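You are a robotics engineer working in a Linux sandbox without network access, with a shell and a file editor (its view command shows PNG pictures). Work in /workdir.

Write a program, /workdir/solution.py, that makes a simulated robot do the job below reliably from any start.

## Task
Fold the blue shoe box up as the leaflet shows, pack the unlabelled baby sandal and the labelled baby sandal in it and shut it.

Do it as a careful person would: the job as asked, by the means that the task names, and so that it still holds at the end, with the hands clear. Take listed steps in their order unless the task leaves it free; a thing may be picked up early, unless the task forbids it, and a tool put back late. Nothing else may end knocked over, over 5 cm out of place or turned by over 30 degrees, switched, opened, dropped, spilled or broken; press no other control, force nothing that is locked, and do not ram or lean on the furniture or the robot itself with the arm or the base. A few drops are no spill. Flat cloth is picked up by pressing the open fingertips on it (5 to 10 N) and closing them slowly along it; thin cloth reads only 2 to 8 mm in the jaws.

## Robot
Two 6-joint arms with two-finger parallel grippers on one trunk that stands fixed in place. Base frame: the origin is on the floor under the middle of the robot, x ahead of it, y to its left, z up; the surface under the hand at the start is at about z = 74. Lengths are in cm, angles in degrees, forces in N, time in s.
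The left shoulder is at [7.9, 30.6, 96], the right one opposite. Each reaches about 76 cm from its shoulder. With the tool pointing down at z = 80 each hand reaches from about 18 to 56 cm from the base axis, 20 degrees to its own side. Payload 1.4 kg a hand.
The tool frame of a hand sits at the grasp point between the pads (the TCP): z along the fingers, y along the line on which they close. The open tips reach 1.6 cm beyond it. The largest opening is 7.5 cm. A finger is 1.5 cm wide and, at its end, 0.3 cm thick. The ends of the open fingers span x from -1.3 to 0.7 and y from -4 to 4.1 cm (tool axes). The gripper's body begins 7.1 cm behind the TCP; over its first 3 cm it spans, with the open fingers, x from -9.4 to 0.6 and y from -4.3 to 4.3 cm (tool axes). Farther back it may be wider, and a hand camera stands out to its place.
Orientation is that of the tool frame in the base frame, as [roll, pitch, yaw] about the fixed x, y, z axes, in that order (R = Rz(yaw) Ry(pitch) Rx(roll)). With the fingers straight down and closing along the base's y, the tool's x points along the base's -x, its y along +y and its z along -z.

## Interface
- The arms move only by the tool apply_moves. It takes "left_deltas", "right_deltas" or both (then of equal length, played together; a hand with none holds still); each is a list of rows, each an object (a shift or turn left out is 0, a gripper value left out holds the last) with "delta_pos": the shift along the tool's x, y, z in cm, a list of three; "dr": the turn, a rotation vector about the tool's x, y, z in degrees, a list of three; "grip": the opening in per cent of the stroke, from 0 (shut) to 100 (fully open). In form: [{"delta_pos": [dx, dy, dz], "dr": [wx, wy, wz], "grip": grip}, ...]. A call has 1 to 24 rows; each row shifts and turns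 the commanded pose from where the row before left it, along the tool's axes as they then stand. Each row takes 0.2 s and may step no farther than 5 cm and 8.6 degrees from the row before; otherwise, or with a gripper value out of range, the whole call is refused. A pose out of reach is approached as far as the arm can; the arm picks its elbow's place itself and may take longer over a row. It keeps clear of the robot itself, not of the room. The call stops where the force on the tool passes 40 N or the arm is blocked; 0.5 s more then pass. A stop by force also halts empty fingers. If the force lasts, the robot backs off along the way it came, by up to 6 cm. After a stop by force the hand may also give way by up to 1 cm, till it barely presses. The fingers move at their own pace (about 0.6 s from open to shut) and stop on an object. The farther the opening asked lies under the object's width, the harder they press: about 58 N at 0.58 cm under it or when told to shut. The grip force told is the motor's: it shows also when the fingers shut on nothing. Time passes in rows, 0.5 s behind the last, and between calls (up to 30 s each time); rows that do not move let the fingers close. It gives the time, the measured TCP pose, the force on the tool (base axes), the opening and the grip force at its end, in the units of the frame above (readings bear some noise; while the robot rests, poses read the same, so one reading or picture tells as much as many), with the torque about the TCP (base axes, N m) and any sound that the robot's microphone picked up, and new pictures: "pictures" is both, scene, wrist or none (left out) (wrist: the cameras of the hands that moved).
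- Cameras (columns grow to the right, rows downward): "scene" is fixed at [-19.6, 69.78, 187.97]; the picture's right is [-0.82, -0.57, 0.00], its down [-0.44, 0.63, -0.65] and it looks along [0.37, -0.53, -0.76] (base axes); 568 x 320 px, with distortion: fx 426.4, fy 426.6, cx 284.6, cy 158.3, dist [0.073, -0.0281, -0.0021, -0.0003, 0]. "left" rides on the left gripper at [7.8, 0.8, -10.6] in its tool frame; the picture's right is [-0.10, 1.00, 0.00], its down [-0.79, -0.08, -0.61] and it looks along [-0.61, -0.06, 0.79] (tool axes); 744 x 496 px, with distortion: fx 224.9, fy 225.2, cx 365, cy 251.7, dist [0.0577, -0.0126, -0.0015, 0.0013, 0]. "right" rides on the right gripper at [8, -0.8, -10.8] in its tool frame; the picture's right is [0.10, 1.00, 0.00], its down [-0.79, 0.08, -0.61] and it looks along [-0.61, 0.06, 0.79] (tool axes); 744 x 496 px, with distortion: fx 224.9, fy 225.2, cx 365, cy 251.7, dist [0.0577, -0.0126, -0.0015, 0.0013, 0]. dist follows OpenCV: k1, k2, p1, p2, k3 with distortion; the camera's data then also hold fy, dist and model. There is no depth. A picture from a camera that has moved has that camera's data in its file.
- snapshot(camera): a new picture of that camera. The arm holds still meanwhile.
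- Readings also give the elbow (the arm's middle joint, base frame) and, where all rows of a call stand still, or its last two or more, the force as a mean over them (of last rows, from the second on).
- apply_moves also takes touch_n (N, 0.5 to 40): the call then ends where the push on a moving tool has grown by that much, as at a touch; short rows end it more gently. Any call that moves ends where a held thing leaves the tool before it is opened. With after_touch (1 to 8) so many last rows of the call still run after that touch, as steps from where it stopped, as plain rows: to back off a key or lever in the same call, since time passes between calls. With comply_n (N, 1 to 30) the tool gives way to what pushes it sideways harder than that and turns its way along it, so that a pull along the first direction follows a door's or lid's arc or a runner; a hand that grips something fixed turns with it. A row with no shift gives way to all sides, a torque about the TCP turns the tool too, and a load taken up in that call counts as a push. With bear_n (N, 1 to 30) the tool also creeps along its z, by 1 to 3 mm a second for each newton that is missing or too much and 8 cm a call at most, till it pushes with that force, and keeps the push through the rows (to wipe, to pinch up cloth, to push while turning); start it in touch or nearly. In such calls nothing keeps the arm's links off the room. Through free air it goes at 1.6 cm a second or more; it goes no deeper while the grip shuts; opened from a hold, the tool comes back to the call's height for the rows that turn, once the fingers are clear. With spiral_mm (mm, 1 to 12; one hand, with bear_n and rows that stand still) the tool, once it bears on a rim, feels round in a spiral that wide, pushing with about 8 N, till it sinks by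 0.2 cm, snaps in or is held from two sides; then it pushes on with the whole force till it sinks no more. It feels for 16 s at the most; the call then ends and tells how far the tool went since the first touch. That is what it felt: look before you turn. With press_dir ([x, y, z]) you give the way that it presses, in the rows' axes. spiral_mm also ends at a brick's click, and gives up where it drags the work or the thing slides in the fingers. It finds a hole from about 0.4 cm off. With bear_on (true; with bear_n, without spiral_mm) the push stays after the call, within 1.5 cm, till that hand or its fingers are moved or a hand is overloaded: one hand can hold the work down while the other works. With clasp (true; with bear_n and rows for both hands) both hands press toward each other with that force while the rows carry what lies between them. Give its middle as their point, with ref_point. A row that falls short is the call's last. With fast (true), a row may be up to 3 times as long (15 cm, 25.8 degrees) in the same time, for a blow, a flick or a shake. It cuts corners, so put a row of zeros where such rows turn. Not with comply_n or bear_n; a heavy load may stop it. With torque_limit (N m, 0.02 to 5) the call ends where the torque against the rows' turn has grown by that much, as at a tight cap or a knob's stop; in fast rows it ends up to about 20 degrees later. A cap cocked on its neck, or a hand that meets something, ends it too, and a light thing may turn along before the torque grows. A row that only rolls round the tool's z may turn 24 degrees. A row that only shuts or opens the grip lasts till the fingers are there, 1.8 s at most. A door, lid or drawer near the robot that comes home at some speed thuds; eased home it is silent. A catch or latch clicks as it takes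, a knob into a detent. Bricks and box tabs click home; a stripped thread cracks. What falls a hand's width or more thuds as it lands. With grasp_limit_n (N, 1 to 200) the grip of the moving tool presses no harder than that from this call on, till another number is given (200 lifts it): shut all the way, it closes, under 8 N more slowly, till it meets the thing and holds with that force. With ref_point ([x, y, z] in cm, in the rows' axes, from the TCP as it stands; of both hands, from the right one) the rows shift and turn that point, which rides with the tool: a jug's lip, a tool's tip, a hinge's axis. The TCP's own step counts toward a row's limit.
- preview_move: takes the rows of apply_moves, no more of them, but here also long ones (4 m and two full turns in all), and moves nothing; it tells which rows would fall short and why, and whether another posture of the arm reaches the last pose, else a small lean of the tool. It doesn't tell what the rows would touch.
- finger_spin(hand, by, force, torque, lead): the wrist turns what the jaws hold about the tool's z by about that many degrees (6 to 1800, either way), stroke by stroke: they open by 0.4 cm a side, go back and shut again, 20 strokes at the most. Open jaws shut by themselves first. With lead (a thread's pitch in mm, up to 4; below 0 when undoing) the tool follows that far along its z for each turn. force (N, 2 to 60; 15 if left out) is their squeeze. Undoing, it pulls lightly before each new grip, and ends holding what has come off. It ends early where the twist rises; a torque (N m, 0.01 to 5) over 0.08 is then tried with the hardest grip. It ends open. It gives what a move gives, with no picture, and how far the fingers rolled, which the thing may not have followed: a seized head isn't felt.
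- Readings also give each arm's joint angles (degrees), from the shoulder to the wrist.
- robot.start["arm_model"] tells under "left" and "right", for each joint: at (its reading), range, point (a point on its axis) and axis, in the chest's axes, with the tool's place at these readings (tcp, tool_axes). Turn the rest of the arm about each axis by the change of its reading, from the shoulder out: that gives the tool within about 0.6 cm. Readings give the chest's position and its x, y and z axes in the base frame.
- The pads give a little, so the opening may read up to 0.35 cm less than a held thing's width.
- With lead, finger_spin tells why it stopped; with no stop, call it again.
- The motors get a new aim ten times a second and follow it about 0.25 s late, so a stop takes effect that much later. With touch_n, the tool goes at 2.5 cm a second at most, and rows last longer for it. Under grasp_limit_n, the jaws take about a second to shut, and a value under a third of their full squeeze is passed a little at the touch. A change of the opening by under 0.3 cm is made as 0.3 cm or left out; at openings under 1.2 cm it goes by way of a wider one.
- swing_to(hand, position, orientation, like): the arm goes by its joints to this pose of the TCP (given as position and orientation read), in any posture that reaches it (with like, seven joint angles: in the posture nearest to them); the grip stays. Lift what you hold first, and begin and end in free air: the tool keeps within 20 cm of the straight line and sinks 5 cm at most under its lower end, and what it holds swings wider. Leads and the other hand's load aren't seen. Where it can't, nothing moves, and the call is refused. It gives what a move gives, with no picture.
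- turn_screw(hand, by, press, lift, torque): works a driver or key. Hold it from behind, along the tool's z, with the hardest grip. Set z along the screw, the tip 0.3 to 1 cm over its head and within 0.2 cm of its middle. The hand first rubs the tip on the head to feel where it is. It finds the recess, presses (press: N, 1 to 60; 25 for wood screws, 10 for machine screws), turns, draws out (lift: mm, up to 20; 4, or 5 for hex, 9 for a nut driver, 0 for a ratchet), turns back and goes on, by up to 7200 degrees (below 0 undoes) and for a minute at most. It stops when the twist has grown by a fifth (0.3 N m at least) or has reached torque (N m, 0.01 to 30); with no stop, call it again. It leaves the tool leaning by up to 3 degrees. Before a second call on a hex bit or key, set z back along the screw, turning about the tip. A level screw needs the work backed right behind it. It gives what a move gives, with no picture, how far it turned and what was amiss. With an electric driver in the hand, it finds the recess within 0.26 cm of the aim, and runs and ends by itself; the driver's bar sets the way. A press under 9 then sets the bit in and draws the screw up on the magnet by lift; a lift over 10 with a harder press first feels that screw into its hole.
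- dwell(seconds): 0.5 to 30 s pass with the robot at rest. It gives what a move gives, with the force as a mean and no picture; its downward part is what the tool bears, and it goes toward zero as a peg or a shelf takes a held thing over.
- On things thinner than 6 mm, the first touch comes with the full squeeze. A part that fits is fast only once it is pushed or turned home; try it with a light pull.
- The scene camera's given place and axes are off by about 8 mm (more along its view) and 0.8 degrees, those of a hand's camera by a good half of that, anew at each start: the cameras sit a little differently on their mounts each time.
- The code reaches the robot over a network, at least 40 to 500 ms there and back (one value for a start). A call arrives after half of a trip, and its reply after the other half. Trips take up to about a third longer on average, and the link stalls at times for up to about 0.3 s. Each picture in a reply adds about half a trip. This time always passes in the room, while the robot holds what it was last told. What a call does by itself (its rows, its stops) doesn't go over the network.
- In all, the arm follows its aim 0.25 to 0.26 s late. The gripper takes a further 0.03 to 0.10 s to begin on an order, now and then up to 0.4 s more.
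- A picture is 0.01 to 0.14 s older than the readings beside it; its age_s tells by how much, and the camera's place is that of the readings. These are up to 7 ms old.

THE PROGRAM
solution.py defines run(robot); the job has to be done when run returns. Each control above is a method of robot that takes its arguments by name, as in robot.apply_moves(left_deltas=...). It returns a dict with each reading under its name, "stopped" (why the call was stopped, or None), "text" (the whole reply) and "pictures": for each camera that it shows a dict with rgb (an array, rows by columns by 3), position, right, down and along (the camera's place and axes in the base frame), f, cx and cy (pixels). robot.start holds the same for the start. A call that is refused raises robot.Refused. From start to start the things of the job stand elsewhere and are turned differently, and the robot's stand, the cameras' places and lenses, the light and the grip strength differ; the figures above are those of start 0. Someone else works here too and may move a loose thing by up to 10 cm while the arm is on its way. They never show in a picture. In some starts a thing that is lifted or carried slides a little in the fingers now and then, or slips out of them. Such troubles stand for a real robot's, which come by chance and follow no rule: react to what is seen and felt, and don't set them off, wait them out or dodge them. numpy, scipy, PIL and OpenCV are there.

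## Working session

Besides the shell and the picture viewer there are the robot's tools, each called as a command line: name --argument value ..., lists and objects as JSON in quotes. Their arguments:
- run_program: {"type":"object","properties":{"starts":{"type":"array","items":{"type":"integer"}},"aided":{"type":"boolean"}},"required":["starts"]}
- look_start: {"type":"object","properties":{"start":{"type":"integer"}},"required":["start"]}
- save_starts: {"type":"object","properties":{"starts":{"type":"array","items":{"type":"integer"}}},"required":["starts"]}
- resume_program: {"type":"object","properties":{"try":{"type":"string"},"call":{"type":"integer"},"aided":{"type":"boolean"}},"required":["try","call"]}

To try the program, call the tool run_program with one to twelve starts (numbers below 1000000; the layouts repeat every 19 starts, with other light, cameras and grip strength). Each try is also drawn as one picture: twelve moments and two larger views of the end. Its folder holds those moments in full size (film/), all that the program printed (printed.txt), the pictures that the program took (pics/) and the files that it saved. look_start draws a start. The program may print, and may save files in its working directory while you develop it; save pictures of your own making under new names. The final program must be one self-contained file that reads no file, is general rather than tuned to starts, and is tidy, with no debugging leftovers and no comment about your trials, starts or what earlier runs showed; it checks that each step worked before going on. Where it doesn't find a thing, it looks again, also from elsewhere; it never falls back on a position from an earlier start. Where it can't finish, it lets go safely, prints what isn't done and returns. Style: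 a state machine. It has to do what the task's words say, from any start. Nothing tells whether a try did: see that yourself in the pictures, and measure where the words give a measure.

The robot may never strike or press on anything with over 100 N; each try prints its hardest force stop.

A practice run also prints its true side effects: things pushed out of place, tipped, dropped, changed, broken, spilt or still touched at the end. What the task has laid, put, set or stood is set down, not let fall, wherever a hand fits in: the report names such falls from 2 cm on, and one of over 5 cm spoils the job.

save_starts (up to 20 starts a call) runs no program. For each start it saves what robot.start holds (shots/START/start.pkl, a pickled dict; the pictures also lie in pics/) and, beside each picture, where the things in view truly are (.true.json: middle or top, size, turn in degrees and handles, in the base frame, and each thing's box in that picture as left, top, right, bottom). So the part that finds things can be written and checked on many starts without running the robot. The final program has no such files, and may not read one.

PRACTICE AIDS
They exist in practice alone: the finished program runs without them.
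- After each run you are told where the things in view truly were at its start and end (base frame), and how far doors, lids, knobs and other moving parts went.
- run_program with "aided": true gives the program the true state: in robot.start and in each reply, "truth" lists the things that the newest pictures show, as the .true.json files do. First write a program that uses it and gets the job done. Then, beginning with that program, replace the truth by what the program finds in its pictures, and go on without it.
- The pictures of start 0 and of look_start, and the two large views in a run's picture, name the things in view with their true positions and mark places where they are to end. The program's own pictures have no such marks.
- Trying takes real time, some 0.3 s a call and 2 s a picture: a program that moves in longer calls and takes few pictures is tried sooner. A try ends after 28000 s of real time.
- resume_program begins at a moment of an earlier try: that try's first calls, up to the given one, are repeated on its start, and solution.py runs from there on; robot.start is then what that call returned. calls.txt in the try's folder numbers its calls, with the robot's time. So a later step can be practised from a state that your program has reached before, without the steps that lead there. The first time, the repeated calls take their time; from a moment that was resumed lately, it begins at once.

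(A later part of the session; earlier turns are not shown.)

View /workdir/runs/102_start278/film.png

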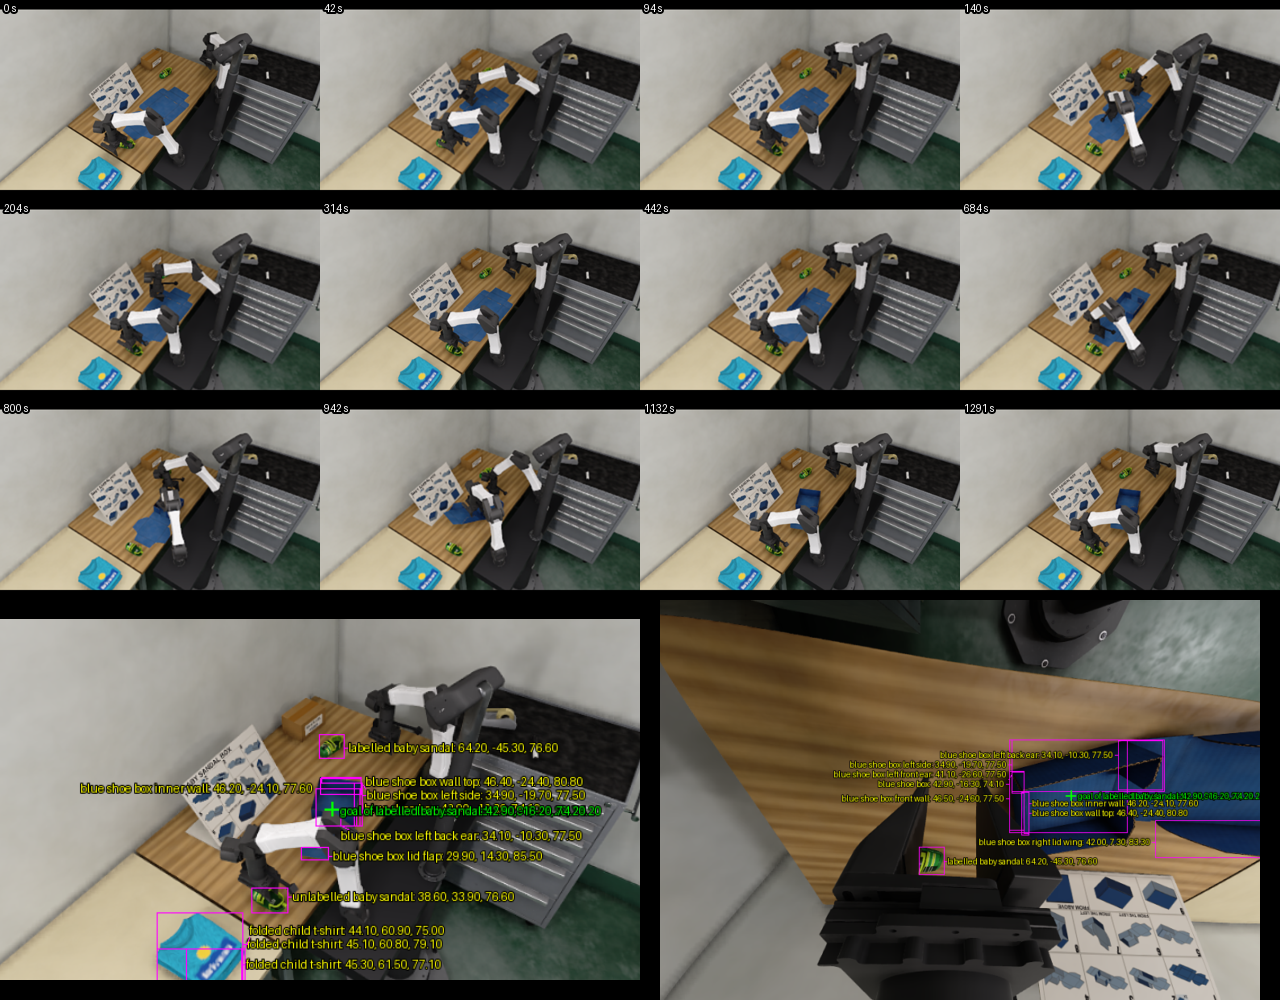

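```bash
cd /workdir && cat s/g_fold.py && cat pm.py
```

```text
# ---------------------------------------------------------------- folding card

MOST_GIVE = 11.5  # an arm that stays farther behind its command counts as blocked

# Front wall's angle, inner wall's angle to it, lean of the tool, push ahead, push up.
LIFTING = ((0, 12, 38, 1.5, 0), (3, 19, 38, 2, 1), (7, 26, 38, 2.2, 1.5), (12, 32, 38, 2.4, 1.6),
           (18, 35, 36, 2.4, 1.2), (26, 35, 33, 2.2, 0.7), (35, 35, 30, 2.2, 0.3))
# The same, after the opening of the jaws.
ROLLING = ((2, 48, 35, 24, 2, 0), (4, 60, 35, 20, 2, -0.3), (6, 72, 35, 16, 2, -0.5),
           (7.5, 82, 35, 14, 2.2, -0.8), (7.5, 87, 43, 14, 3, -2), (7.5, 87, 55, 14, 2.5, -3.5),
           (7.5, 87, 68, 14, 2, -4), (7.5, 87, 80, 14, 1.8, -4.2), (7.5, 87, 92, 14, 1.5, -4.5),
           (6.8, 87, 104, 13, 1.5, -4.5), (5.8, 87, 116, 10, 1.5, -4.5), (5, 88, 128, 6, 1.5, -4),
           (4.2, 88, 140, 2, 1.5, -3.5), (3.2, 89, 152, 0, 1.5, -3))


class Folding(Workplace):
    """The ways in which the hands hold, slide and fold the card."""

    def hold(self, hold, force=22):
        self.hover('left', hold.x, hold.y, 9, *hold[2:], grip=0)
        self.look('left')
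        p = self.box.at(hold.x, hold.y, CARD)
        R = self.pose('left', p, *hold[2:])
        while np.linalg.norm(self.arms.order('left', TIP, p, R, -force * UP)[0] - p) > MOST_GIVE:
            force -= 1
        self.held = p, R
        self.arms.follow('left', landing(p, R, force), rest=2)
        self.note('held %d' % force, 'left')
        require(np.linalg.norm(self.arms.at('left') - p) < 2.5, 'the fingers missed the card')

    def lift_hold(self):
        p, R = self.held
        self.arms.follow('left', [(p, R, -4 * UP)] + raised('left', p, R, 0, 2, 5))
        self.held = None

    def release(self):
        """Takes the free hand away, then the one that holds."""
        self.go_home('right')
        self.lift_hold()
        self.go_home('left')

    def slide(self, goal):
        """Drags the blank to a place with the fingertips of both hands."""
        arms, box, start = self.arms, self.box, self.box.place
        spots = {'left': vec(-2, 22, CARD), 'right': vec(-2, -13.5, CARD)}

        def stop(hand, part, force=None):
            x, y, yaw = start + (goal - start) * part
            p = vec(x, y, box.origin[2]) + rot_z(yaw) @ spots[hand]
            return p, within_reach(hand, p, facing(-85 * SIDE[hand], 5), margin=14), force

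        for hand in reversed(SIDE):
            p, R, _ = stop(hand, 0)
            arms.travel(hand, p + 3 * UP, R, height=self.clearance(), grip=0)
        ways = {hand: stop(hand, 1)[0] - stop(hand, 0)[0] for hand in SIDE}
        pulls = {hand: 3 * way / max(np.linalg.norm(way), 1) for hand, way in ways.items()}
        parts = sweep(0, 1, 1.2 / max(*map(np.linalg.norm, ways.values()), 1))
        plan = [(0, 0, 0), (0, 3, 0), (0, 5, 0), (0, 5, 0)] + [(part, 5, 1) for part in parts]
        arms.play({hand: [arms.order(hand, TIP, *stop(hand, part, pull * pulls[hand] - press * UP))
                          for part, press, pull in plan] for hand in SIDE}, rest=2)
        lifts = {hand: (arms.at(hand), arms.axes(hand)) for hand in SIDE}
        arms.play({hand: [arms.order(hand, TIP, p, R, -3 * UP)]
                   + [arms.order(hand, TIP, p + z * UP, R) for z in (0, 1.5, 4, 8, 11)]
                   for hand, (p, R) in lifts.items()})
        near, far = lifts['right'][0], lifts['left'][0]
        box.yaw = bearing(far - near) - 90
        box.origin[:2] = (near - box.axes @ spots['right'])[:2]
        self.go_home('left')

    def place_blank(self, tolerance=(1.8, 2.5, 4.5)):
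        """Brings the blank to where it is folded, unless it lies there."""
        for leniency in (1, 1, 1.1, 1.2, 1.4, 1.6, 1.8):
            if self.box_near(WORK_PLACE, vec(*tolerance) * leniency):
                return
            if self.box.angles['far side'] > 60:
                self.take(FAR_SIDE, {})
                self.drag(FAR_SIDE, WORK_PLACE)
                self.leave(FAR_SIDE)
            else:
                self.slide(WORK_PLACE + 0.2 * (WORK_PLACE - self.box.place))
            try:
                self.overview()
                self.go_home('right')
            except Trouble:
                self.locate(range(-60, 61, 6))
        raise Trouble('the blank does not slide to where it can be folded')

    def arc(self, stroke):
        """The point on the hinge, the way from it at any angle, and the tool axes at any lean."""
        box, out = self.box, self.box.axes @ stroke.out
        return (box.at(*stroke.hinge, CARD), lambda angle: vec(*cos_sin(angle)) @ [out, UP],
                lambda lean: box.axes @ stroke.axes(lean))

    def look_at(self, stroke, *scans):
        hinge, way, leaning = self.arc(stroke)
        p = hinge + way(0) * (stroke.length - 2) + 11 * UP
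        self.arms.travel('right', p, within_reach('right', p, leaning(0)), height=self.level(9),
                         grip=7.5, rest=2)
        self.look('right', *scans)

    def touch_down(self, stroke, R, opening):
        """Sets the finger on the table beside the edge; gives its depth and the force to bear."""
        arms, hand, pad = self.arms, 'right', stroke.pad(opening)
        hinge, way, _ = self.arc(stroke)
        start = hinge + way(0) * (stroke.length + 1.4)
        arms.travel(hand, start + 6 * UP, R, pad, grip=opening)
        arms.follow(hand, landing(start, R, 6), pad, rest=2)
        sunk = (start - arms.at(hand, pad))[2]
        return UP * min(sunk, 0.9), UP * (-3.5 if sunk < 0.9 else 0)

    def pry(self, stroke, top, leans):
        """Carries an edge up on the shut fingers by friction and back, which leaves a crease ajar.

        The fingers lean over the card, from the first lean to the second, to keep their bite.
        """
        arms, hand, pad, length = self.arms, 'right', stroke.pad(0), stroke.length
        hinge, way, leaning = self.arc(stroke)
        depth, bear = self.touch_down(stroke, leaning(leans[0]), 0)
        to_hold = self.held[0] - hinge - way(0) * length
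        aside = way(0) - to_hold / (to_hold @ way(0))

        def stop(angle, force, gap=0, bear=0):
            return (hinge - depth + way(angle) * (length + gap),
                    leaning(np.interp(angle, (0, top), leans)), bear + (aside - way(angle)) * force)

        arms.follow(hand, [stop(0, force, gap, bear) for gap, force in
                           ((1, 0), (0.4, 1.5), (0, 3), (0, 4.5), (0, 6))], pad, rest=2)
        self.note('pushed %.2f' % depth[2], hand, pad)
        for angles in ((0, 1, 2, 4, 6, 9, 12), sweep(15, top, 3)):
            arms.follow(hand, [stop(a, 6) for a in angles], pad)
            self.note('pried', hand, pad)
            if np.linalg.norm(arms.at(hand, pad) + depth - hinge) < length - 2.5:
                break
        else:
            arms.wait(8)
            angles = sweep(top - 3, 3, 4)
            arms.follow(hand, [stop(a, 3 + 3 * a / top) for a in angles], pad)
        arms.follow(hand, [stop(angles[-1], *row) for row in ((1, 0), (0, 2), (0, 3))], pad)
        arms.line(hand, arms.at(hand) + 7 * UP, leaning(0))

    def crease(self, stroke, first):
        """Gets behind a panel that is ajar and folds it far over, so that it stays upright."""
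        arms, hand, length, pad = self.arms, 'right', stroke.length, stroke.pad(3)
        hinge, way, leaning = self.arc(stroke)
        R, middle = leaning(-5), max(first - 15, 60)

        def behind(angle):
            return hinge + way(angle) * (length - 2.2)

        if first < 60:
            depth, _ = self.touch_down(stroke, R, 7.5)

            def under(angle):
                return hinge - depth + way(angle) * length - UP * min(2.2, angle / 22 + 0.6)

            angles = sweep(first, middle - 5, 5)
            pushes = np.interp(angles, (9, 18, 40, 70), (3, 6.5, 6.5, 3.5))
            arms.follow(hand, [(under(9) + way(0) * 1.2, R), (under(first) + way(0) * 0.5, R)]
                        + [(under(a), R, -way(0) * push) for a, push in zip(angles, pushes)],
                        stroke.pad(7.5))
        else:
            arms.travel(hand, behind(middle) + way(0) * 3, R, pad, height=self.level(10), grip=3)
        self.note('half', hand, stroke.pad(7.5))
        arms.follow(hand, [(behind(a), R, way(a + 90) * 3.5) for a in sweep(middle, 140, 9)]
                    + [(behind(143), R, -way(0) * push * 0.4 - UP * push) for push in (6, 9, 12.5)],
                    pad, grip=3)
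        arms.wait(10)
        self.note('creased', hand, pad)
        arms.follow(hand, [(behind(140), R, -UP * 5)]
                    + [(behind(a), R) for a in (135, 120, 105, 90, 72)]
                    + [(behind(72) + UP * z, R) for z in (2, 5)], pad)

    def grasp(self, pinch, angles, flat=None):
        """Place and axes of the tool on the pinched panel at these hinge angles."""
        p, R = self.box.on_panel(pinch.panel, pinch.x, pinch.y, angles, flat)
        return p, R @ pinch.axes

    def pinch(self, pinch, pose):
        self.arms.follow(pinch.hand, [pose], grip=0, rest=4)
        self.note('pinched', pinch.hand)
        require(0.07 < self.arms.width[pinch.hand] < 0.9, 'the jaws missed the ' + pinch.panel)

    def take(self, pinch, state, clear=8):
        """Looks at a panel from this far off and pinches it, in the tool axes of a state."""
        arms, hand = self.arms, pinch.hand
        arms.travel(hand, *backed(hand, *self.grasp(pinch, state), clear)[0],
                    height=self.level(10), grip=pinch.opening, rest=2)
        self.look(hand)
        pose = self.grasp(pinch, state)
        arms.follow(hand, backed(hand, self.grasp(pinch, {})[0], pose[1], *sweep(clear - 2, 0, 2)),
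                    rest=1)
        self.pinch(pinch, pose)

    def bend(self, pinch, states, back=0, seconds=10, flat=None):
        """Takes the hinges through the states by a pinched panel, and back to one of them."""
        poses = [self.grasp(pinch, state, flat) for state in states]
        self.arms.follow(pinch.hand, poses)
        self.arms.wait(seconds)
        self.note('bent', pinch.hand)
        self.arms.follow(pinch.hand, poses[back:][::-1])
        self.box.angles.update(states[back])

    def drag(self, pinch, goal):
        """Slides the blank to a place by a pinched panel."""
        start, stops = self.box.place, []
        for part in sweep(0, 1, 0.15):
            self.box.put(start + (goal - start) * part)
            stops.append(self.grasp(pinch, {}))
        self.arms.follow(pinch.hand, stops, rest=2)
        self.arms.settle(pinch.hand, *stops[-1])

    def leave(self, pinch, clear=8):
        stops = backed(pinch.hand, *self.grasp(pinch, {}), 0, 0, 0, *sweep(2, clear - 1, 3))
        self.arms.follow(pinch.hand, stops, grip=4)

    def swing_by(self, pinch, states, back, clear=8, seconds=10):
        self.take(pinch, states[0], clear)
        self.bend(pinch, states, back, seconds)
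        self.leave(pinch, clear)

    def look_at_front(self, y=-11):
        """Sees how the front is folded; gives the height of the inner wall's edge."""
        self.hover('right', -1, y, 13, 0, 8)
        self.look('right', FRONT_STATES)
        return self.box.on_panel('inner wall', 0, -22.8)[0][2] - self.level(0)

    def roll_front(self):
        """Folds the inner wall over the ears, one finger inside and one outside the front wall."""
        arms, box = self.arms, self.box

        def stop(y, finger, front, over, lean, ahead, up):
            over = max(over, box.angles['wall top'] + box.angles['inner wall'])
            state = {'front wall': front, 'wall top': over * 0.7, 'inner wall': over * 0.3}
            p, R = box.on_panel('inner wall', -4, y, state)
            axes = box.axes @ facing(0, 0, lean)
            return p - R[:, 2] * 0.15 - axes @ finger, axes, box.axes @ vec(0, ahead, up)

        wedge = vec(0, 0.7, -1.3)
        R = box.axes @ facing(0, 0, 38)
        p = box.at(-4, -23.6, 0.1)
        arms.travel('right', p + 6 * UP, R, height=self.level(9), grip=0)
        arms.follow('right', [(p + z * UP, R) for z in (4, 2.4, 1.4, 0.7, 0.3, 0, 0)]
                    + [stop(-22.8, wedge, *row) for row in LIFTING], rest=1)
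        self.note('lifted', 'right')
        for opening, *row in ROLLING:
            arms.follow('right', [stop(-20.7, vec(0, opening / 2, 0), *row)], grip=opening, rest=1)
            self.note('roll %d %d' % tuple(row[:2]), 'right', TIP + vec(0, opening / 2, 0), every=3)

    def lock_front(self, force):
        """Pinches the inner wall in, then presses it down with the palm between slack jaws."""
        arms, box = self.arms, self.box
        R = box.axes @ facing(0, -20)

        def work(opening, *rows, **options):
            stops = [(box.at(-5.5, -8.75, z) + R @ (PALM - TIP), R, box.axes @ vec(0, 1.5, -press))
                     for z, press in rows]
            arms.follow('right', stops, PALM, grip=opening, rest=3, **options)
            self.note('lock %s F%s' % (opening, fmt(arms.reply[arms.real('right') + '_contact_force'])), 'right')
            require(arms.width['right'] > 0.4, 'the jaws missed the front wall')

        work(3, (4, 0))
        work(1.6, (4, 0), (4, 0), (3.4, 0))
        work(0, (3.4, 0), grasp_limit_n=40)
        work(1.05, (3, 0), (2.6, 0), *((2.2, press) for press in sweep(2, force, 2.8)))
        for opening in (1.05, 2):
            arms.wait(3)
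            work(0, (2.2, force))
            work(opening, (2.2, force))
        work(3, (2.2, 10), (2.6, 0), (4, 0), grasp_limit_n=200)

    def on_front(self):
        p, R = self.grasp(FRONT, {'front wall': 90})
        return p + R[:, 1] * 0.3, R

    def take_front(self):
        """Grips the tray by its front wall."""
        arms = self.arms
        if self.tray is None:
            arms.travel('right', *backed('right', *self.on_front(), 8)[0], height=self.level(11),
                        grip=5, rest=2)
            self.look('right')
            arms.follow('right', backed('right', *self.on_front(), 6, 4, 2, 0), rest=1)
            arms.jaws('right', 0)
            require(0.4 < arms.width['right'] < 1.3, 'the jaws missed the front wall')
            self.tray = np.r_[self.box.place, 0]

    def turn_tray(self, x, y, yaw, tip=0):
        """Slides the tray to a place by its front wall, tips it forward and bears on it."""
        self.take_front()
        box, start, goal, stops = self.box, self.tray, vec(x, y, yaw, tip), []
        for part in sweep(0, 1, 1 / max(*abs(goal - start) / vec(2, 2, 4, 4), 1)):
            *box.origin[:2], box.yaw, box.angles['base'] = start + (goal - start) * part
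            stops.append(self.on_front())
        self.tray = goal
        self.arms.follow('right', stops + [(*stops[-1], -UP * push) for push in (2, 5, 8)], rest=1)
        self.note('turned', 'right')
        require(self.arms.width['right'] > 0.4, 'the front wall slipped out of the jaws')

    def place_tray(self):
        """Slides the tray to where it is packed and shut, and lets go of it."""
        self.turn_tray(*PACK_PLACE)
        self.box.put(PACK_PLACE)
        self.tray = None
        self.arms.follow('right', [self.on_front()])
        self.withdraw('right')

    def look_at_lid(self, *scans):
        self.hover('left', -13, 21, max(self.box.top() + 4, 19), 0, 10)
        self.look('left', *scans)

    def on_lid(self, back, lid, along, push, pull=0):
        """A stop for the left fingers on the lid's outer face, or behind its end while low."""
        box, angles = self.box, {'back wall': back, 'lid': lid}
        R = box.axes @ facing(0, 0, -np.interp(back + lid, (66, 90), (36, 25)))
        p, axes = box.on_panel('lid', -4, 15.72 + along, angles)
        p = p - axes[:, 2] * 0.3
        if back + lid < 66:
            p = box.on_panel('lid', -4, 32.98, angles)[0] + R @ vec(0, 1.2, 3.5)
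        return p, within_reach('left', p, R), axes[:, 2] * push - box.axes[:, 1] * pull

    def on_front_of(self, *places):
        """Stops for the right fingers, which point down at the front of the box."""
        return [(self.box.at(0, y, z), self.box.axes @ facing(90, 45)) for y, z in places]

    def lower_lid(self):
        """Swings the back wall up and the lid half over, while the right fingers stop the box.

        The left fingers slide toward the lid's crease as they push, which keeps the box down.
        """
        arms, box = self.arms, self.box
        self.hover('right', 0, -10, 14, 90, 10, grip=4)
        self.look('right')
        arms.follow('right', self.on_front_of((-13, 11), (-11.5, 4), (-9.3, 3.5)), HEEL)
        self.look_at_lid(LID_POSES)
        back, lid = box.angles['back wall'], box.angles['lid']

        def over(first, last):
            return [self.on_lid(90, a, np.interp(a, (lid, lid + 30), (14, 11)), 1)
                    for a in sweep(first, last, 6)]

        p, R, _ = self.on_lid(back, lid, 14, 0)
        starts = [p + box.axes @ vec(0, y, z) for y, z in ((5, 10), (4.5, 4), (3, 0))]
        starts = [(start, within_reach('left', start, R)) for start in starts]
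        arms.travel('left', *starts[0], height=self.clearance(), grip=0)
        arms.follow('left', starts + [self.on_lid(a, lid, 14, 0.7) for a in sweep(back, 90, 6)]
                    + over(lid, max(lid, 38)), rest=1)
        self.note('half', 'left')
        arms.follow('right', self.on_front_of((-13, 4), (-16, 6), (-17, 12), (-16, 19)), HEEL)
        arms.follow('left', over(max(lid, 38), 51), rest=2)
        box.angles.update({'back wall': 90, 'lid': 52})
        self.note('lowered', 'left')

    def tuck_flap(self):
        """The right fingers push the flap in behind the front wall while the left lower the lid."""
        arms, box = self.arms, self.box

        def on_flap(lid, flap, along, push=0, gap=0.1):
            state = {'back wall': 90, 'lid': lid, 'flap': flap}
            p, R = box.on_panel('flap', 0, 32.98 + along, state)
            return p - R[:, 2] * gap, box.axes @ facing(90, 45), R[:, 2] * push

        self.look('right')
        _, y, z = box.local(arms.at('left') - box.on_panel('lid', 0, 15.72, {'back wall': 90})[0]
                            + box.origin)
        lid, flap = bearing(vec(z, -y)) + 1.5, min(box.angles['flap'], 68)
        require(40 < lid < 64, 'the lid is not under the fingers')
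        arms.follow('right', [on_flap(lid, flap, 4.4, gap=gap) for gap in (4, 1.5)], HEEL, rest=1)
        self.note('before %.0f %.0f' % (lid, flap), 'right', HEEL)
        arms.follow('right', [on_flap(lid + 5 * part, flap + (117 - flap) * part, 4.4, 2.5 * part)
                              for part in sweep(0, 1, 0.125)], HEEL, rest=1)
        self.note('folded', 'right', HEEL)
        rows = [(a, np.interp(a, (66, 76), (117, 108)), np.interp(a, (lid + 5, 70), (4.4, 3.4)),
                 2.5) for a in sweep(lid + 5, 76, 2)]
        arms.play({'left': [arms.order('left', TIP, *self.on_lid(90, row[0] - 1, 11, 1.8, 1))
                            for row in rows],
                   'right': [arms.order('right', HEEL, *on_flap(*row)) for row in rows]}, rest=2)
        self.note('tucked', 'right', HEEL)
        height = box.local(arms.at('right', HEEL))[2]
        arms.play({'left': [arms.order('left', TIP, *self.on_lid(90, 78, 11, 2))] * 2,
                   'right': [arms.order('right', HEEL, *stop)
                             for stop in [on_flap(76, 95, 3.4), *self.on_front_of((-13, 11))]]})
        return height < 10

    def press_lid(self, force):
        """Presses the lid down with the left fingers and lifts them off."""
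        self.arms.follow('left', [self.on_lid(90, lid, 11, push) for lid, push in
                                  ((80, 2.5), (83, 3), (86, 3), (88, 3), (89, force))], rest=3)
        self.arms.wait(5)
        self.note('pressed', 'left')
        self.arms.follow('left', backed('left', *self.on_lid(90, 90, 11, 0)[:2], 0, 2, 6, 12))

    def is_shut(self):
        """Whether the lid's front edge is down at the front wall."""
        _, y, z = self.box.local(self.box.on_panel('lid', 0, 32.98)[0])
        return y < -7 and z < 7.9
import sys,glob,cv2,json,numpy as np
# pm.py RUN cam first last [step] : montage of a try's own pictures
d=glob.glob(f'/workdir/runs/{sys.argv[1]}*')[0]; cam=sys.argv[2]; a,b=int(sys.argv[3]),int(sys.argv[4]); step=int(sys.argv[5]) if len(sys.argv)>5 else 1
F=[f for f in sorted(glob.glob(f'{d}/pics/*_{cam}.png')) if a<=int(f.split('/')[-1].split('_')[0])<=b][::step]
T=[]
for f in F:
    im=cv2.resize(cv2.imread(f),(372,248),interpolation=cv2.INTER_AREA); j=json.load(open(f[:-3]+'json'))
    cv2.putText(im,f.split('/')[-1][:-4]+' '+str([round(x) for x in j['position']]),(3,14),0,0.45,(0,255,255),1); T.append(im)
while len(T)%4: T.append(T[0]*0)
cv2.imwrite('/workdir/v/a.png',np.vstack([np.hstack(T[i:i+4]) for i in range(0,len(T),4)])); print(len(F))
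```

```bash
cd /workdir && cat s/f_hands.py
```

```text
# ---------------------------------------------------------------- where the hands work

HOME = {hand: vec(30, 40 * side, 92) for hand, side in SIDE.items()}
BEHIND_LID = vec(30, 34, 100)
WORK_PLACE, INLAND_PLACE, PACK_PLACE = vec(39.5, -12.5, 0), vec(43.5, -12.5, 0), vec(39, -9, -30)
LOOKOUTS = (('right', vec(37, -8, 96), 20), ('right', vec(44, -24, 96), 50),
            ('left', vec(42, 12, 98), -50), ('right', vec(30, -24, 98), 0))


class Hold(NamedTuple):
    """Where the shut left fingers press the card on the table, in the box frame."""
    x: float
    y: float
    heading: float
    tilt: float = 0
    lean: float = 0


class Stroke(NamedTuple):
    """The right fingers swing an edge up about a hinge, in the box frame."""
    hinge: tuple
    edge: tuple
    heading: float
    tilt: float = 0

    @property
    def length(self):
        return np.linalg.norm(vec(*self.edge) - self.hinge)

    @property
    def out(self):
        return vec(*(vec(*self.edge) - self.hinge), 0) / self.length

    def pad(self, opening):
        """The end of the finger that is farther from the hinge, in tool axes."""
        return TIP + vec(0.6, self.out @ rot_z(self.heading)[:, 1] * opening / 2, 0)

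    def axes(self, lean):
        """Tool axes with the top leaning this far toward the hinge."""
        return from_rotvec(np.cross(self.out, UP) * lean) @ facing(self.heading, self.tilt)


class Pinch(NamedTuple):
    """Where the jaws take a panel, and which way the fingers point, on the flat blank.

    With face 1 the tool's y points up from the blank, with face -1 down.
    """
    hand: str
    panel: str
    x: float
    y: float
    way: float
    face: int
    opening: float = 5

    @property
    def axes(self):
        y, z = UP * self.face, rot_z(self.way)[:, 0]
        return np.column_stack([np.cross(y, z), y, z])


FAR_HOLD = Hold(12.3, 6.5, 70)
NEAR_PRY = Stroke((8.6, -4), (-15.3, -4), 90, 4)
NEAR_HOLD = Hold(-10.8, 4, -100, 18, 10)
FAR_SIDE = Pinch('right', 'far side', 12.6, -4, 160, 1)
RAISING = {'far side': (Hold(-3, 7, 30, 0, -20), Stroke((8.6, -4), (15.3, -4), 90, 15)),
           'near side': (Hold(1.5, 6.5, -30, 25, -21), Stroke((-8.6, -4), (-15.3, -4), 90, 15))}
EAR_HOLD = Hold(0, 35, 10)
EARS = (Pinch('right', 'near front ear', -12.9, -12.5, 0, 1),
        Pinch('right', 'far front ear', 12.9, -12.5, 180, 1),
        Pinch('right', 'far back ear', 12.9, 12.5, 190, -1),
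        Pinch('right', 'near back ear', -12.9, 12.5, 0, -1))
FRONT_HOLD = Hold(-0.5, 4.5, -10, 20, -14)
FRONT = Pinch('right', 'front wall', 0, -12.4, 90, 1)
WINGS = (Pinch('left', 'far wing', 12.2, 28.8, -105, -1, 6.5),
         Pinch('left', 'near wing', -12.2, 28.8, -75, 1, 6.5))
FLAP = Pinch('left', 'flap', -2.5, 36.1, -60, -1, 7.5)
TAUT = 1  # the flap is drawn up by this much more, so that the lid's own crease stays straight
SWAYING = 'back wall', 'lid'  # once raised, these rest at another angle after every touch
FRONT_PANELS = 'front wall', 'wall top', 'inner wall'
FRONT_STATES = [dict(zip(FRONT_PANELS, angles)) for angles in (
    (0, 0, 0), (12, 2, 0), (25, 15, 0), (50, 20, 5), (50, 28, 30), (50, 28, 57), (55, 50, 55),
    (52, 27, 72), (90, 90, 90))]
LID_POSES = [{'back wall': back, 'lid': lid} for back, lid in (
    (16, 2), (24, 2), (32, 4), (26, 16), (40, 25), (55, 30), (50, 47), (70, 47), (88, 45), (88, 65),
    (90, 90))]
LID_STATES = [{'back wall': back, 'lid': lid, 'flap': flap} for back, lid, flap in (
    (90, 90, 90), (90, 80, 90), (88, 68, 60), (88, 68, 30), (88, 58, 45),
    *((back, lid, 60) for back in range(25, 91, 13) for lid in (5, 35, 50)))]


def scan(name, angles):
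    return [{name: angle} for angle in angles]


def landing(p, R, force):
    """Stops that come down gently on p and then press on it."""
    return ([(p + z * UP, R) for z in (6, 3.8, 2.4, 1.6, 1, 0.5, 0)]
            + [(p, R, -push * UP) for push in (2, 4, 7, 11, 16) if push < force]
            + [(p, R, -force * UP)])


def backed(hand, p, R, *distances):
    """Stops at these distances behind a pose of the fingertips."""
    places = [p - R[:, 2] * distance for distance in distances]
    return [(place, within_reach(hand, place, R, margin=3)) for place in places]


def raised(hand, p, R, *heights):
    """Stops at these heights above a pose of the fingertips."""
    return [(p + z * UP, within_reach(hand, p + z * UP, R)) for z in heights]


def upright(hand, p, heading, tilt=0):
    """A stop with the tool as upright as the reach allows."""
    return p, within_reach(hand, p, facing(heading, tilt))


# ---------------------------------------------------------------- looking and moving about

class Workplace:
    """What is known of the arms and the box, and the moves that all steps share."""

    def __init__(self, robot):
        self.arms = Arms(robot)
        self.calibration = Calibration(self.arms)
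        self.box = Box(*WORK_PLACE, self.calibration.table)
        self.held = None  # the pose of the left fingers while they press the blank down
        self.tray = None  # where the right hand has the tray while it grips the front wall
        self.taken = None  # the hand that carries a sandal, and where that lay
        self.failures = Counter()  # how often each state had to be begun anew

    def view(self, hand):
        rgb, _ = self.arms.picture(hand)
        return View(rgb, self.calibration.camera(hand, self.arms.joints(hand)))

    def fit(self, view, angles, place=None, loose=()):
        """Fits the box to a view, from its known place or from another."""
        box = self.box if place is None else Box(*place, self.level(0))
        camera = view.camera.within(box.origin, box.axes)
        swing = np.r_[np.radians(np.cross(UP, camera.p)), UP] * 4
        shift = 1.5 if self.tray is None else 0.5
        calibrated = bool(self.calibration.views)
        spread = vec(shift, shift, 0.3, 0.5, 0.5, 0.1) if calibrated else vec(3, 3, 3, 5, 5, 1)
        slack = {name: 3 for name in HINGES if angles[name]}
        slack.update(dict.fromkeys(SWAYING if angles['back wall'] else (), 5))
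        slack.update(dict.fromkeys(loose, 8))
        return Fit(view, camera, angles, np.diag(spread ** 2) + np.outer(swing, swing), slack,
                   NEAR_REACHES if place is None else FAR_REACHES)

    def adopt(self, hand, view, fit):
        """Places the box so that it lies to the fingertips as the fit says."""
        box, tip, turn = self.box, self.arms.at(hand), fit.camera.R @ view.camera.R.T
        box.yaw = bearing(turn[0])
        box.origin[:2] = (tip - box.axes @ (fit.camera.p + turn @ (tip - view.camera.p)))[:2]
        if box.angles['back wall']:
            box.angles.update({name: fit.angles[name] for name in SWAYING})

    def look(self, hand, *scans):
        """Updates the box's place from a new picture; each scan lists guesses at hinge angles."""
        view, angles = self.view(hand), dict(self.box.angles)
        back = angles['back wall']
        fit = max((self.fit(view, {**angles, 'back wall': back + more})
                   for more in ((0, -9, 9) if back else (0,))), key=score_of)
        for guesses in scans:
            fit = max((self.fit(view, {**angles, **guess}, loose=guess) for guess in guesses),
                      key=score_of)
            angles.update({name: fit.angles[name] for name in guesses[0]})
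        self.seen(hand, fit, angles, scans)
        if fit.good:
            self.box.angles = angles
            self.adopt(hand, view, fit)
        require(fit.good or (not scans and (self.held or self.tray is not None)),
                'the box is not where it was')
        return view

    def locate(self, yaws):
        """Searches the table for the box, from one lookout after another."""
        views, box = [View(*self.arms.picture('scene'))], self.box
        guesses = (LID_POSES if box.angles['back wall'] else
                   FRONT_STATES if box.angles['front wall'] else [{}])
        for hand, p, heading in LOOKOUTS:
            self.arms.travel(hand, *upright(hand, p, heading, 12), height=self.clearance(),
                             grip=7.5, rest=2)
            views.append(self.view(hand))
            fits = []
            for guess in guesses:
                angles = {**box.angles, **guess}
                places = best_places(views, angles, self.level(0), np.arange(22, 66, 2),
                                     np.arange(-36, 20, 2), yaws)
                turned = [place for place in places if abs(wrap(place[2] - places[0][2])) > 90]
                fits += [self.fit(views[-1], angles, place) for place in places[:3] + turned[:3]]
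            fit = max(fits, key=score_of)
            self.seen(hand, fit, fit.angles, None)
            if fit.sure:
                self.adopt(hand, views[-1], fit)
            self.go_home(hand)
            if fit.sure:
                return
        raise Trouble('the box is nowhere to be seen')

    def survey(self):
        """Calibrates both arms on the flat blank."""
        arms, calibration, box = self.arms, self.calibration, self.box
        calibration.places.append(box.place)
        for hand in SIDE:
            for along, height, tilt, roll in ((8, 19, 5, 0), (8, 12, 20, 60), (0, 10, 10, -60),
                                              (16, 10, 0, 10)):
                p = box.at(0, along, height)
                away = rot_z(outward(hand, p))[:, 0]
                R = facing(outward(hand, p), tilt) @ rot_z(-roll)
                for p in p + np.outer(range(7, -20, -1), away):
                    if p[0] < 54 and joint_margin(inverse(hand, p - R @ TIP, R)) > 5:
                        break
                arms.travel(hand, p, R, grip=7.5, rest=2)
                calibration.add_view(hand, arms.joints(hand), arms.picture(hand)[0])
            self.go_home(hand)
        require(calibration.solve(), 'the views of the blank do not agree')
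        arms.offset = {hand: calibration.errors[hand][:6] for hand in SIDE}
        self.box = Box(*calibration.places[-1], calibration.table)

    def box_near(self, place, tolerance):
        return np.all(abs(self.box.place - place) < tolerance)

    def level(self, height):
        return self.box.origin[2] + height

    def clearance(self):
        """The height at which fingertips pass over the box."""
        return self.level(max(self.box.top() + 3.5, 10))

    def go_home(self, hand):
        height = self.clearance() if hand == 'left' else 0
        self.arms.travel(hand, HOME[hand], DOWN, height=max(height, self.level(14)))
        if hand in self.arms.adrift:
            self.arms.swing(hand, HOME[hand], DOWN)

    def go_behind_lid(self):
        self.arms.travel('left', *upright('left', BEHIND_LID, 0))

    def pose(self, hand, p, heading, tilt=0, lean=0):
        """Tool axes with a heading in the box frame, tilted further where the reach needs it."""
        return within_reach(hand, p, facing(self.box.yaw + heading, tilt, lean))

    def hover(self, hand, x, y, z, heading, tilt=0, lean=0, grip=7.5):
        p = self.box.at(x, y, z)
        self.arms.travel(hand, p, self.pose(hand, p, heading, tilt, lean),
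                         height=min(self.clearance(), p[2]), grip=grip, rest=2)

    def overview(self, *scans):
        self.hover('right', 3, -1, 16, 10, 5)
        self.look('right', *scans)

    def withdraw(self, hand):
        """Opens the jaws a little and draws the hand back along its fingers."""
        arms = self.arms
        arms.follow(hand, backed(hand, arms.at(hand), arms.axes(hand), 0, 0, 0, 3, 6, 8),
                    grip=arms.width[hand] + 3, grasp_limit_n=200)
```

```bash
cd /workdir && ls runs/102_start278/pics | grep png | tail -60 | tr '\n' ' '; echo; wc -l runs/102_start278/calls.txt; tail -5 runs/102_start278/calls.txt | cut -c1-250; echo; ls runs/102_start220/pics | grep png | tail -40 | tr '\n' ' '
```

```text
142_left.png 145_right.png 155_right.png 163_scene.png 165_right.png 168_left.png 172_right.png 188_left.png 191_right.png 200_right.png 206_right.png 212_right.png 216_right.png 221_left.png 236_left.png 239_right.png 248_right.png 254_left.png 257_right.png 266_right.png 275_right.png 284_right.png 292_right.png 298_right.png 300_right.png 302_right.png 311_right.png 314_left.png 317_right.png 353_right.png 360_right.png 374_left.png 378_left.png 389_left.png 401_left.png 405_left.png 415_scene.png 417_right.png 421_right.png 426_left.png 435_scene.png 437_right.png 441_right.png 446_left.png 456_scene.png 458_right.png 462_right.png 467_left.png 477_scene.png 479_right.png 483_right.png 488_left.png 498_scene.png 500_right.png 504_right.png 509_left.png 519_scene.png 521_right.png 525_right.png 530_left.png 
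487 runs/102_start278/calls.txt
483 1281.9 s swing_to
484 1285.2 s apply_moves
485 1287.3 s apply_moves
486 1289.6 s apply_moves
487 1290.7 s swing_to

189_right.png 195_left.png 198_right.png 207_right.png 217_right.png 226_right.png 235_right.png 240_right.png 242_right.png 244_right.png 253_right.png 256_left.png 259_right.png 299_scene.png 301_right.png 304_right.png 306_right.png 312_right.png 317_left.png 320_right.png 374_scene.png 376_right.png 379_right.png 382_right.png 389_scene.png 391_right.png 394_right.png 397_right.png 404_scene.png 406_right.png 409_right.png 412_right.png 419_scene.png 421_right.png 424_right.png 427_right.png 434_scene.png 436_right.png 439_right.png 442_right.png 
```

```bash
cd /workdir && python3 pm.py 102_start278 left 370 530 && cp v/a.png v/b.png && python3 pm.py 102_start220 right 255 442 && cat s/d_fit.py
```

```text
11
21

# ---------------------------------------------------------------- seeing the box

class View:
    """A picture with its camera and what its colours show."""

    def __init__(self, rgb, camera):
        self.rgb, self.camera = rgb, camera
        red, green, blue = np.moveaxis(rgb.astype(np.float32), 2, 0)
        self.plain = blue - red
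        self.ratio = self.plain / (blue + red + 12)
        self.green = (green > 1.04 * red + 2) & (green > 1.3 * blue + 3)
        self.lime = cv2.morphologyEx(np.uint8(self.green & (green > 1.8 * blue + 8)),
                                     cv2.MORPH_OPEN, np.ones((2, 2)))
        self.table = (self.plain < -14 - 0.05 * (blue + red)) & ~self.green
        self.filled = cv2.morphologyEx(cv2.GaussianBlur(self.ratio, (0, 0), 0.8), cv2.MORPH_CLOSE,
                                       cv2.getStructuringElement(cv2.MORPH_ELLIPSE, (9, 9)))
        flutes = (self.filled - self.ratio) * (self.filled > 0.2)
        self.stripes = cv2.GaussianBlur(flutes, (0, 0), 1.3)
        rows, columns = np.indices(red.shape)
        gripper = (rows > 215) & (abs(columns - camera.lens[2]) < rows - 140)
        self.ground = np.float32((self.filled < 0.16) & (self.table | ~gripper | (red > 105)))
        card = (self.filled > 0.25) & ((green < 0.78 * blue + 3) | (self.ratio < 0.25))
        self.votes = np.select([card, self.green, self.table, red > 90],
                               np.float32([1, 0, -1, -0.4]))

    def at(self, image, points):
        """The image's values where it shows these points, 0 where it does not."""
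        values = sample(image.astype(np.float32), self.camera.project(points))
        return np.nan_to_num(values) * ((points - self.camera.p) @ self.camera.R[:, 2] > 3)


def sample(image, pixels):
    pixels = pixels.astype(np.float32)
    return cv2.remap(image, pixels[..., 0], pixels[..., 1], cv2.INTER_LINEAR,
                     borderMode=cv2.BORDER_CONSTANT, borderValue=np.nan)


def nearest_card(frames, origin, rays):
    return np.min([PANELS[name].distances(frame, origin, rays)
                   for name, frame in frames.items()], 0)


def rim_points(camera, name, frame):
    """A panel's rim, the way across it in the picture and whether a raised cut face shows."""
    (p, R), panel = frame, PANELS[name]
    points, outs = p + panel.rim @ R.T, panel.rim_normals @ R.T
    rays = points - camera.p
    across = np.cross(rays, np.cross(outs, R[:, 2]))
    across *= (np.sign((across * outs).sum(1)) / (np.linalg.norm(across, axis=1) + 1e-9))[:, None]
    faces = (rays * outs).sum(1) < -0.3 * np.linalg.norm(rays, axis=1)
    return points, across, faces & CUT_RIMS[name] & (points[:, 2] > 1), np.full(len(rays), name)


def image_normals(camera, points, across):
    along = camera.project(points + 0.01 * np.cross(across, points - camera.p) / 20)
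    pixels = camera.project(points)
    normals = (along - pixels)[:, ::-1] * vec(1, -1)
    normals /= np.linalg.norm(normals, axis=1, keepdims=True) + 1e-12
    sense = np.sign(((camera.project(points + 0.01 * across) - pixels) * normals).sum(1))
    return pixels, normals * sense[:, None]


def visible_edges(camera, frames):
    """Points on the outline, and on cut edges before other card: which are which, and whose."""
    rims = [rim_points(camera, name, frame) for name, frame in frames.items()]
    points, across, cut, owners = (np.concatenate(part) for part in zip(*rims))
    rays = points - camera.p
    beside = rays + across * 0.02 * np.linalg.norm(rays, axis=1, keepdims=True)
    outline = np.isinf(nearest_card(frames, camera.p, beside))
    cut &= nearest_card(frames, camera.p, rays) > 0.97
    keep = (outline | cut) & (rays @ camera.R[:, 2] > 3)
    points = points + across * (outline * CARD / 2)[:, None]
    return points[keep], across[keep], outline[keep], owners[keep]


def find_edges(view, pixels, normals, outline, reach):
    """How far along each normal the blue ends or a cut edge crosses it, and whether it does."""
    steps, gap = np.arange(-reach - 4, reach + 4.01, 0.5), 6
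    scan = pixels[:, None] + steps[:, None] * normals[:, None]
    plain, filled, ground, stripes = (sample(level, scan) for level in
                                      (view.plain, view.filled, view.ground, view.stripes))
    drop = plain[:, gap - 2:-gap - 2] - plain[:, gap + 2:2 - gap]
    drop *= (filled[:, :-2 * gap] > 0.25) & (ground[:, 2 * gap:] > 0.5)
    strength = np.nan_to_num(np.where(outline[:, None], drop, 80 * stripes[:, gap:-gap]))
    strength *= np.exp(-0.5 * (steps[gap:-gap] / (0.8 * reach)) ** 2)
    best, rows = strength.argmax(1), np.arange(len(drop))
    window = plain[rows[:, None], best[:, None] + np.arange(2 * gap + 1)]
    share = np.clip((window - window[:, -1:]) / (window[:, :1] - window[:, -1:] + 1e-6), 0, 1)
    offsets = steps[best] + 0.5 * np.where(outline, share.sum(1) - 0.5, gap)
    return offsets, (strength[rows, best] > 8) & np.isfinite(offsets)


NEAR_REACHES, FAR_REACHES = (20, 14, 8, 5, 3, 3), (40, 30, 20, 14, 8, 5, 3, 3)


def score_of(fit):
    return fit.score


class Fit:
    """Camera pose and hinge angles that lay the box's edges on a picture.

    The camera is in the box frame; `spread` is the covariance of its shift and turn, and
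    `slack` tells how far each hinge may be from its given angle.
    """

    def __init__(self, view, camera, angles, spread, slack, reaches):
        prior = np.diag([0] * 6 + [slack.get(name, 0.3) ** -2 for name in HINGES])
        prior[:6, :6] = np.linalg.inv(spread)
        self.change, self.score = np.zeros(len(prior)), -np.inf
        self.good = self.sure = False
        for reach in (*reaches, None):
            self.camera = camera.moved(self.change)
            self.angles = {name: angles[name] + more for name, more in zip(HINGES, self.change[6:])}
            if reach:
                self.refine(view, prior, reach)

    def refine(self, view, prior, reach):
        camera, frames = self.camera, panel_frames(self.angles)
        points, across, outline, owners = visible_edges(camera, frames)
        if not len(points):
            return
        pixels, normals = image_normals(camera, points, across)
        offsets, found = find_edges(view, pixels, normals, outline, reach)
        inside, outside = sample(view.votes, pixels + normals * vec(-4, 4)[:, None, None])
        wrong = (~found & np.where(outline, (inside < -0.3) | (outside > 0.5),
                                   inside * outside > 0.5)).sum()
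        self.score = -np.inf
        self.good, self.sure = (found.sum() > max(40, times * wrong) for times in (2, 3.5))
        self.count, self.wrong = found.sum(), wrong  # dev
        if found.sum() < 10:
            return
        points, pixels, normals = points[found], pixels[found], normals[found]
        offsets, owners = offsets[found], owners[found]
        slope = np.column_stack([((camera.project(points + 1e-3 * e) - pixels) * normals).sum(1)
                                 for e in np.eye(3)]) / 1e-3
        columns = [-slope, -np.radians(np.cross(points - camera.p, slope))]
        for name in HINGES:
            (p, R), panel = frames[name], PANELS[name]
            motion = np.radians(np.cross(R @ panel.axis, points - p - R @ panel.hinge))
            columns.append((motion * slope).sum(1)
                           * np.isin(owners, [n for n in PANELS if carries(name, n)]))
        jacobian, scale, step = np.column_stack(columns), max(reach / 5, 0.6), 0 * self.change
        for _ in range(4):
            misses = jacobian @ step - offsets
            weights = 1 / (scale ** 2 + misses ** 2)
            self.sureness = jacobian.T @ (jacobian * weights[:, None]) + prior
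            step = step - np.linalg.solve(self.sureness, jacobian.T @ (weights * misses)
                                          + prior @ (self.change + step))
        self.change = self.change + step
        squares = np.minimum((jacobian @ step - offsets) ** 2, 4)
        self.error = np.sqrt(squares.mean())  # dev
        self.score = (1 - squares / 4).sum() - wrong - self.change @ prior @ self.change / 2


def best_places(views, angles, table, xs, ys, yaws):
    """For each yaw the best of these places of the box, in the order of their votes."""
    spots, results = card_spots(angles), []
    origins = np.stack(np.meshgrid(xs, ys, [table]), -1).reshape(-1, 1, 3)
    for yaw in yaws:
        points = origins + spots @ rot_z(yaw).T
        votes = sum(view.at(view.votes, points) for view in views).mean(1)
        results.append((votes.max(), (*origins[votes.argmax(), 0, :2], yaw)))
    return [place for _, place in sorted(results, reverse=True)]


# ---------------------------------------------------------------- calibrating the arms

OPEN_TIPS = np.array([[0.7, 3.9, 1.45], [0.7, -3.9, 1.45]])


def find_fingertip(bright, guess):
    """The pixel of a dark fingertip's point near the guess, or None."""
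    x0, y0 = int(guess[0]) - 24, int(guess[1]) - 24
    patch = cv2.GaussianBlur(bright[y0:y0 + 48, x0:x0 + 48].astype(np.float32), (0, 0), 0.6)
    patch = cv2.resize(patch, None, fx=4, fy=4, interpolation=cv2.INTER_CUBIC)
    dark = np.percentile(patch[-24:], 12)
    behind = cv2.dilate(cv2.medianBlur(np.clip(patch, 0, 255).astype(np.uint8), 9),
                        np.ones((25, 25)))
    mask = patch < dark + np.maximum(0.5 * (behind - dark), 14)
    count, labels, stats, _ = cv2.connectedComponentsWithStats(mask.astype(np.uint8))
    rising = [k for k in range(1, count) if stats[k, 1] + stats[k, 3] == 192 and stats[k, 4] > 500]
    if not rising:
        return None
    finger = max(rising, key=lambda k: stats[k, 4])
    top = stats[finger, 1]
    columns = np.nonzero(labels[top + 4:top + 24] == finger)[1]
    if not (8 < top < 160 and 200 < len(columns) < 900):
        return None
    return vec(x0 + (columns.mean() + 0.5) / 4 - 0.5, y0 + top / 4 - 0.5)


class Calibration:
    """Finds joint offsets, camera mounts and the table's height from views of the flat blank."""

    LIKELY = vec(1.2, 3, 3, 3.5, 2, 3.5, 0.45, 0.45, 0.45, 0.45, 0.45, 0.45)
    VIEW_NOISE = np.diag(vec(0.15, 0.15, 0.12, 0.25, 0.25, 0.17) ** 2)

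    def __init__(self, arms):
        self.errors = {hand: np.zeros(12) for hand in SIDE}
        self.mounts, self.brightest, self.views, self.places, self.table = {}, {}, [], [], 74.0
        for hand in SIDE:
            rgb, camera = arms.seen(arms.robot.start['pictures'][arms.real(hand)])
            start = arms.reflect(read_pose(arms.robot.start, arms.real(hand)))
            self.mounts[hand], self.brightest[hand] = camera.within(*start), rgb.max(2)

    def camera(self, hand, joints, errors=None):
        errors = self.errors[hand] if errors is None else errors
        return self.mounts[hand].moved(errors[6:]).on(*forward(hand, joints + errors[:6]))

    def add_view(self, hand, joints, rgb):
        """Takes in a view of the blank at its latest place, made with open jaws."""
        view, flat = View(rgb, self.camera(hand, joints)), dict.fromkeys(HINGES, 0)
        around = self.places[-1][:, None] + np.outer((1, 1, 2), np.arange(-7.5, 8, 1.5))
        guesses = best_places([view], flat, self.table, *around)[:3]
        fit = max((Fit(view, view.camera.within(vec(x, y, self.table), rot_z(yaw)), flat,
                       np.diag(vec(3, 3, 3, 8, 8, 8) ** 2), {}, FAR_REACHES)
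                   for x, y, yaw in guesses + self.places[-1:]), key=score_of)
        self.brightest[hand] = np.maximum(self.brightest[hand], rgb.max(2))
        if fit.good and fit.score > 60:
            spread = 4 * np.linalg.inv(fit.sureness)[:6, :6] + self.VIEW_NOISE
            self.views.append((hand, joints, len(self.places) - 1, fit.camera,
                               np.linalg.inv(np.linalg.cholesky(spread))))
        return fit  # dev

    def solve(self):
        """Tells whether the latest views agree; those that do not are dropped."""
        tips = {hand: [find_fingertip(self.brightest[hand], pixel)
                       for pixel in self.mounts[hand].project(OPEN_TIPS)] for hand in SIDE}

        def unpack(values):
            errors = dict(zip(SIDE, values[:24].reshape(2, 12)))
            return errors, values[24], values[25:].reshape(-1, 3)

        def misses(values):
            errors, table, places = unpack(values)
            parts = [[(table - 74) / 0.3], ((places - self.places) / vec(10, 10, 30)).ravel()]
            for hand in SIDE:
                expected = self.mounts[hand].moved(errors[hand][6:]).project(OPEN_TIPS)
                parts += [errors[hand] / self.LIKELY]
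                parts += [(a - b) / 0.4 for a, b in zip(expected, tips[hand]) if b is not None]
            for hand, joints, index, seen, weight in self.views:
                x, y, yaw = places[index]
                camera = self.camera(hand, joints, errors[hand])
                camera = camera.within(vec(x, y, table), rot_z(yaw))
                parts.append(weight @ np.r_[camera.p - seen.p, to_rotvec(camera.R @ seen.R.T)])
            return np.concatenate(parts)

        guess = np.r_[self.errors['left'], self.errors['right'], self.table, np.ravel(self.places)]
        guess = least_squares(misses, guess, method='lm', ftol=1e-3).x
        best = least_squares(misses, guess, loss='soft_l1', f_scale=2, x_scale='jac', ftol=1e-3)
        latest = [view[0] for view in self.views if view[2] == len(self.places) - 1]
        self.residuals = np.linalg.norm(best.fun[len(best.fun) - 6 * len(self.views):].reshape(-1, 6), axis=1)  # dev
        if min(map(latest.count, SIDE)) < 2 or abs(best.fun[-6 * len(latest):]).mean() > 1.5:
            del self.views[len(self.views) - len(latest):]
            return False
        self.errors, self.table, places = unpack(best.x)
        self.places = list(places)
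        return True
```

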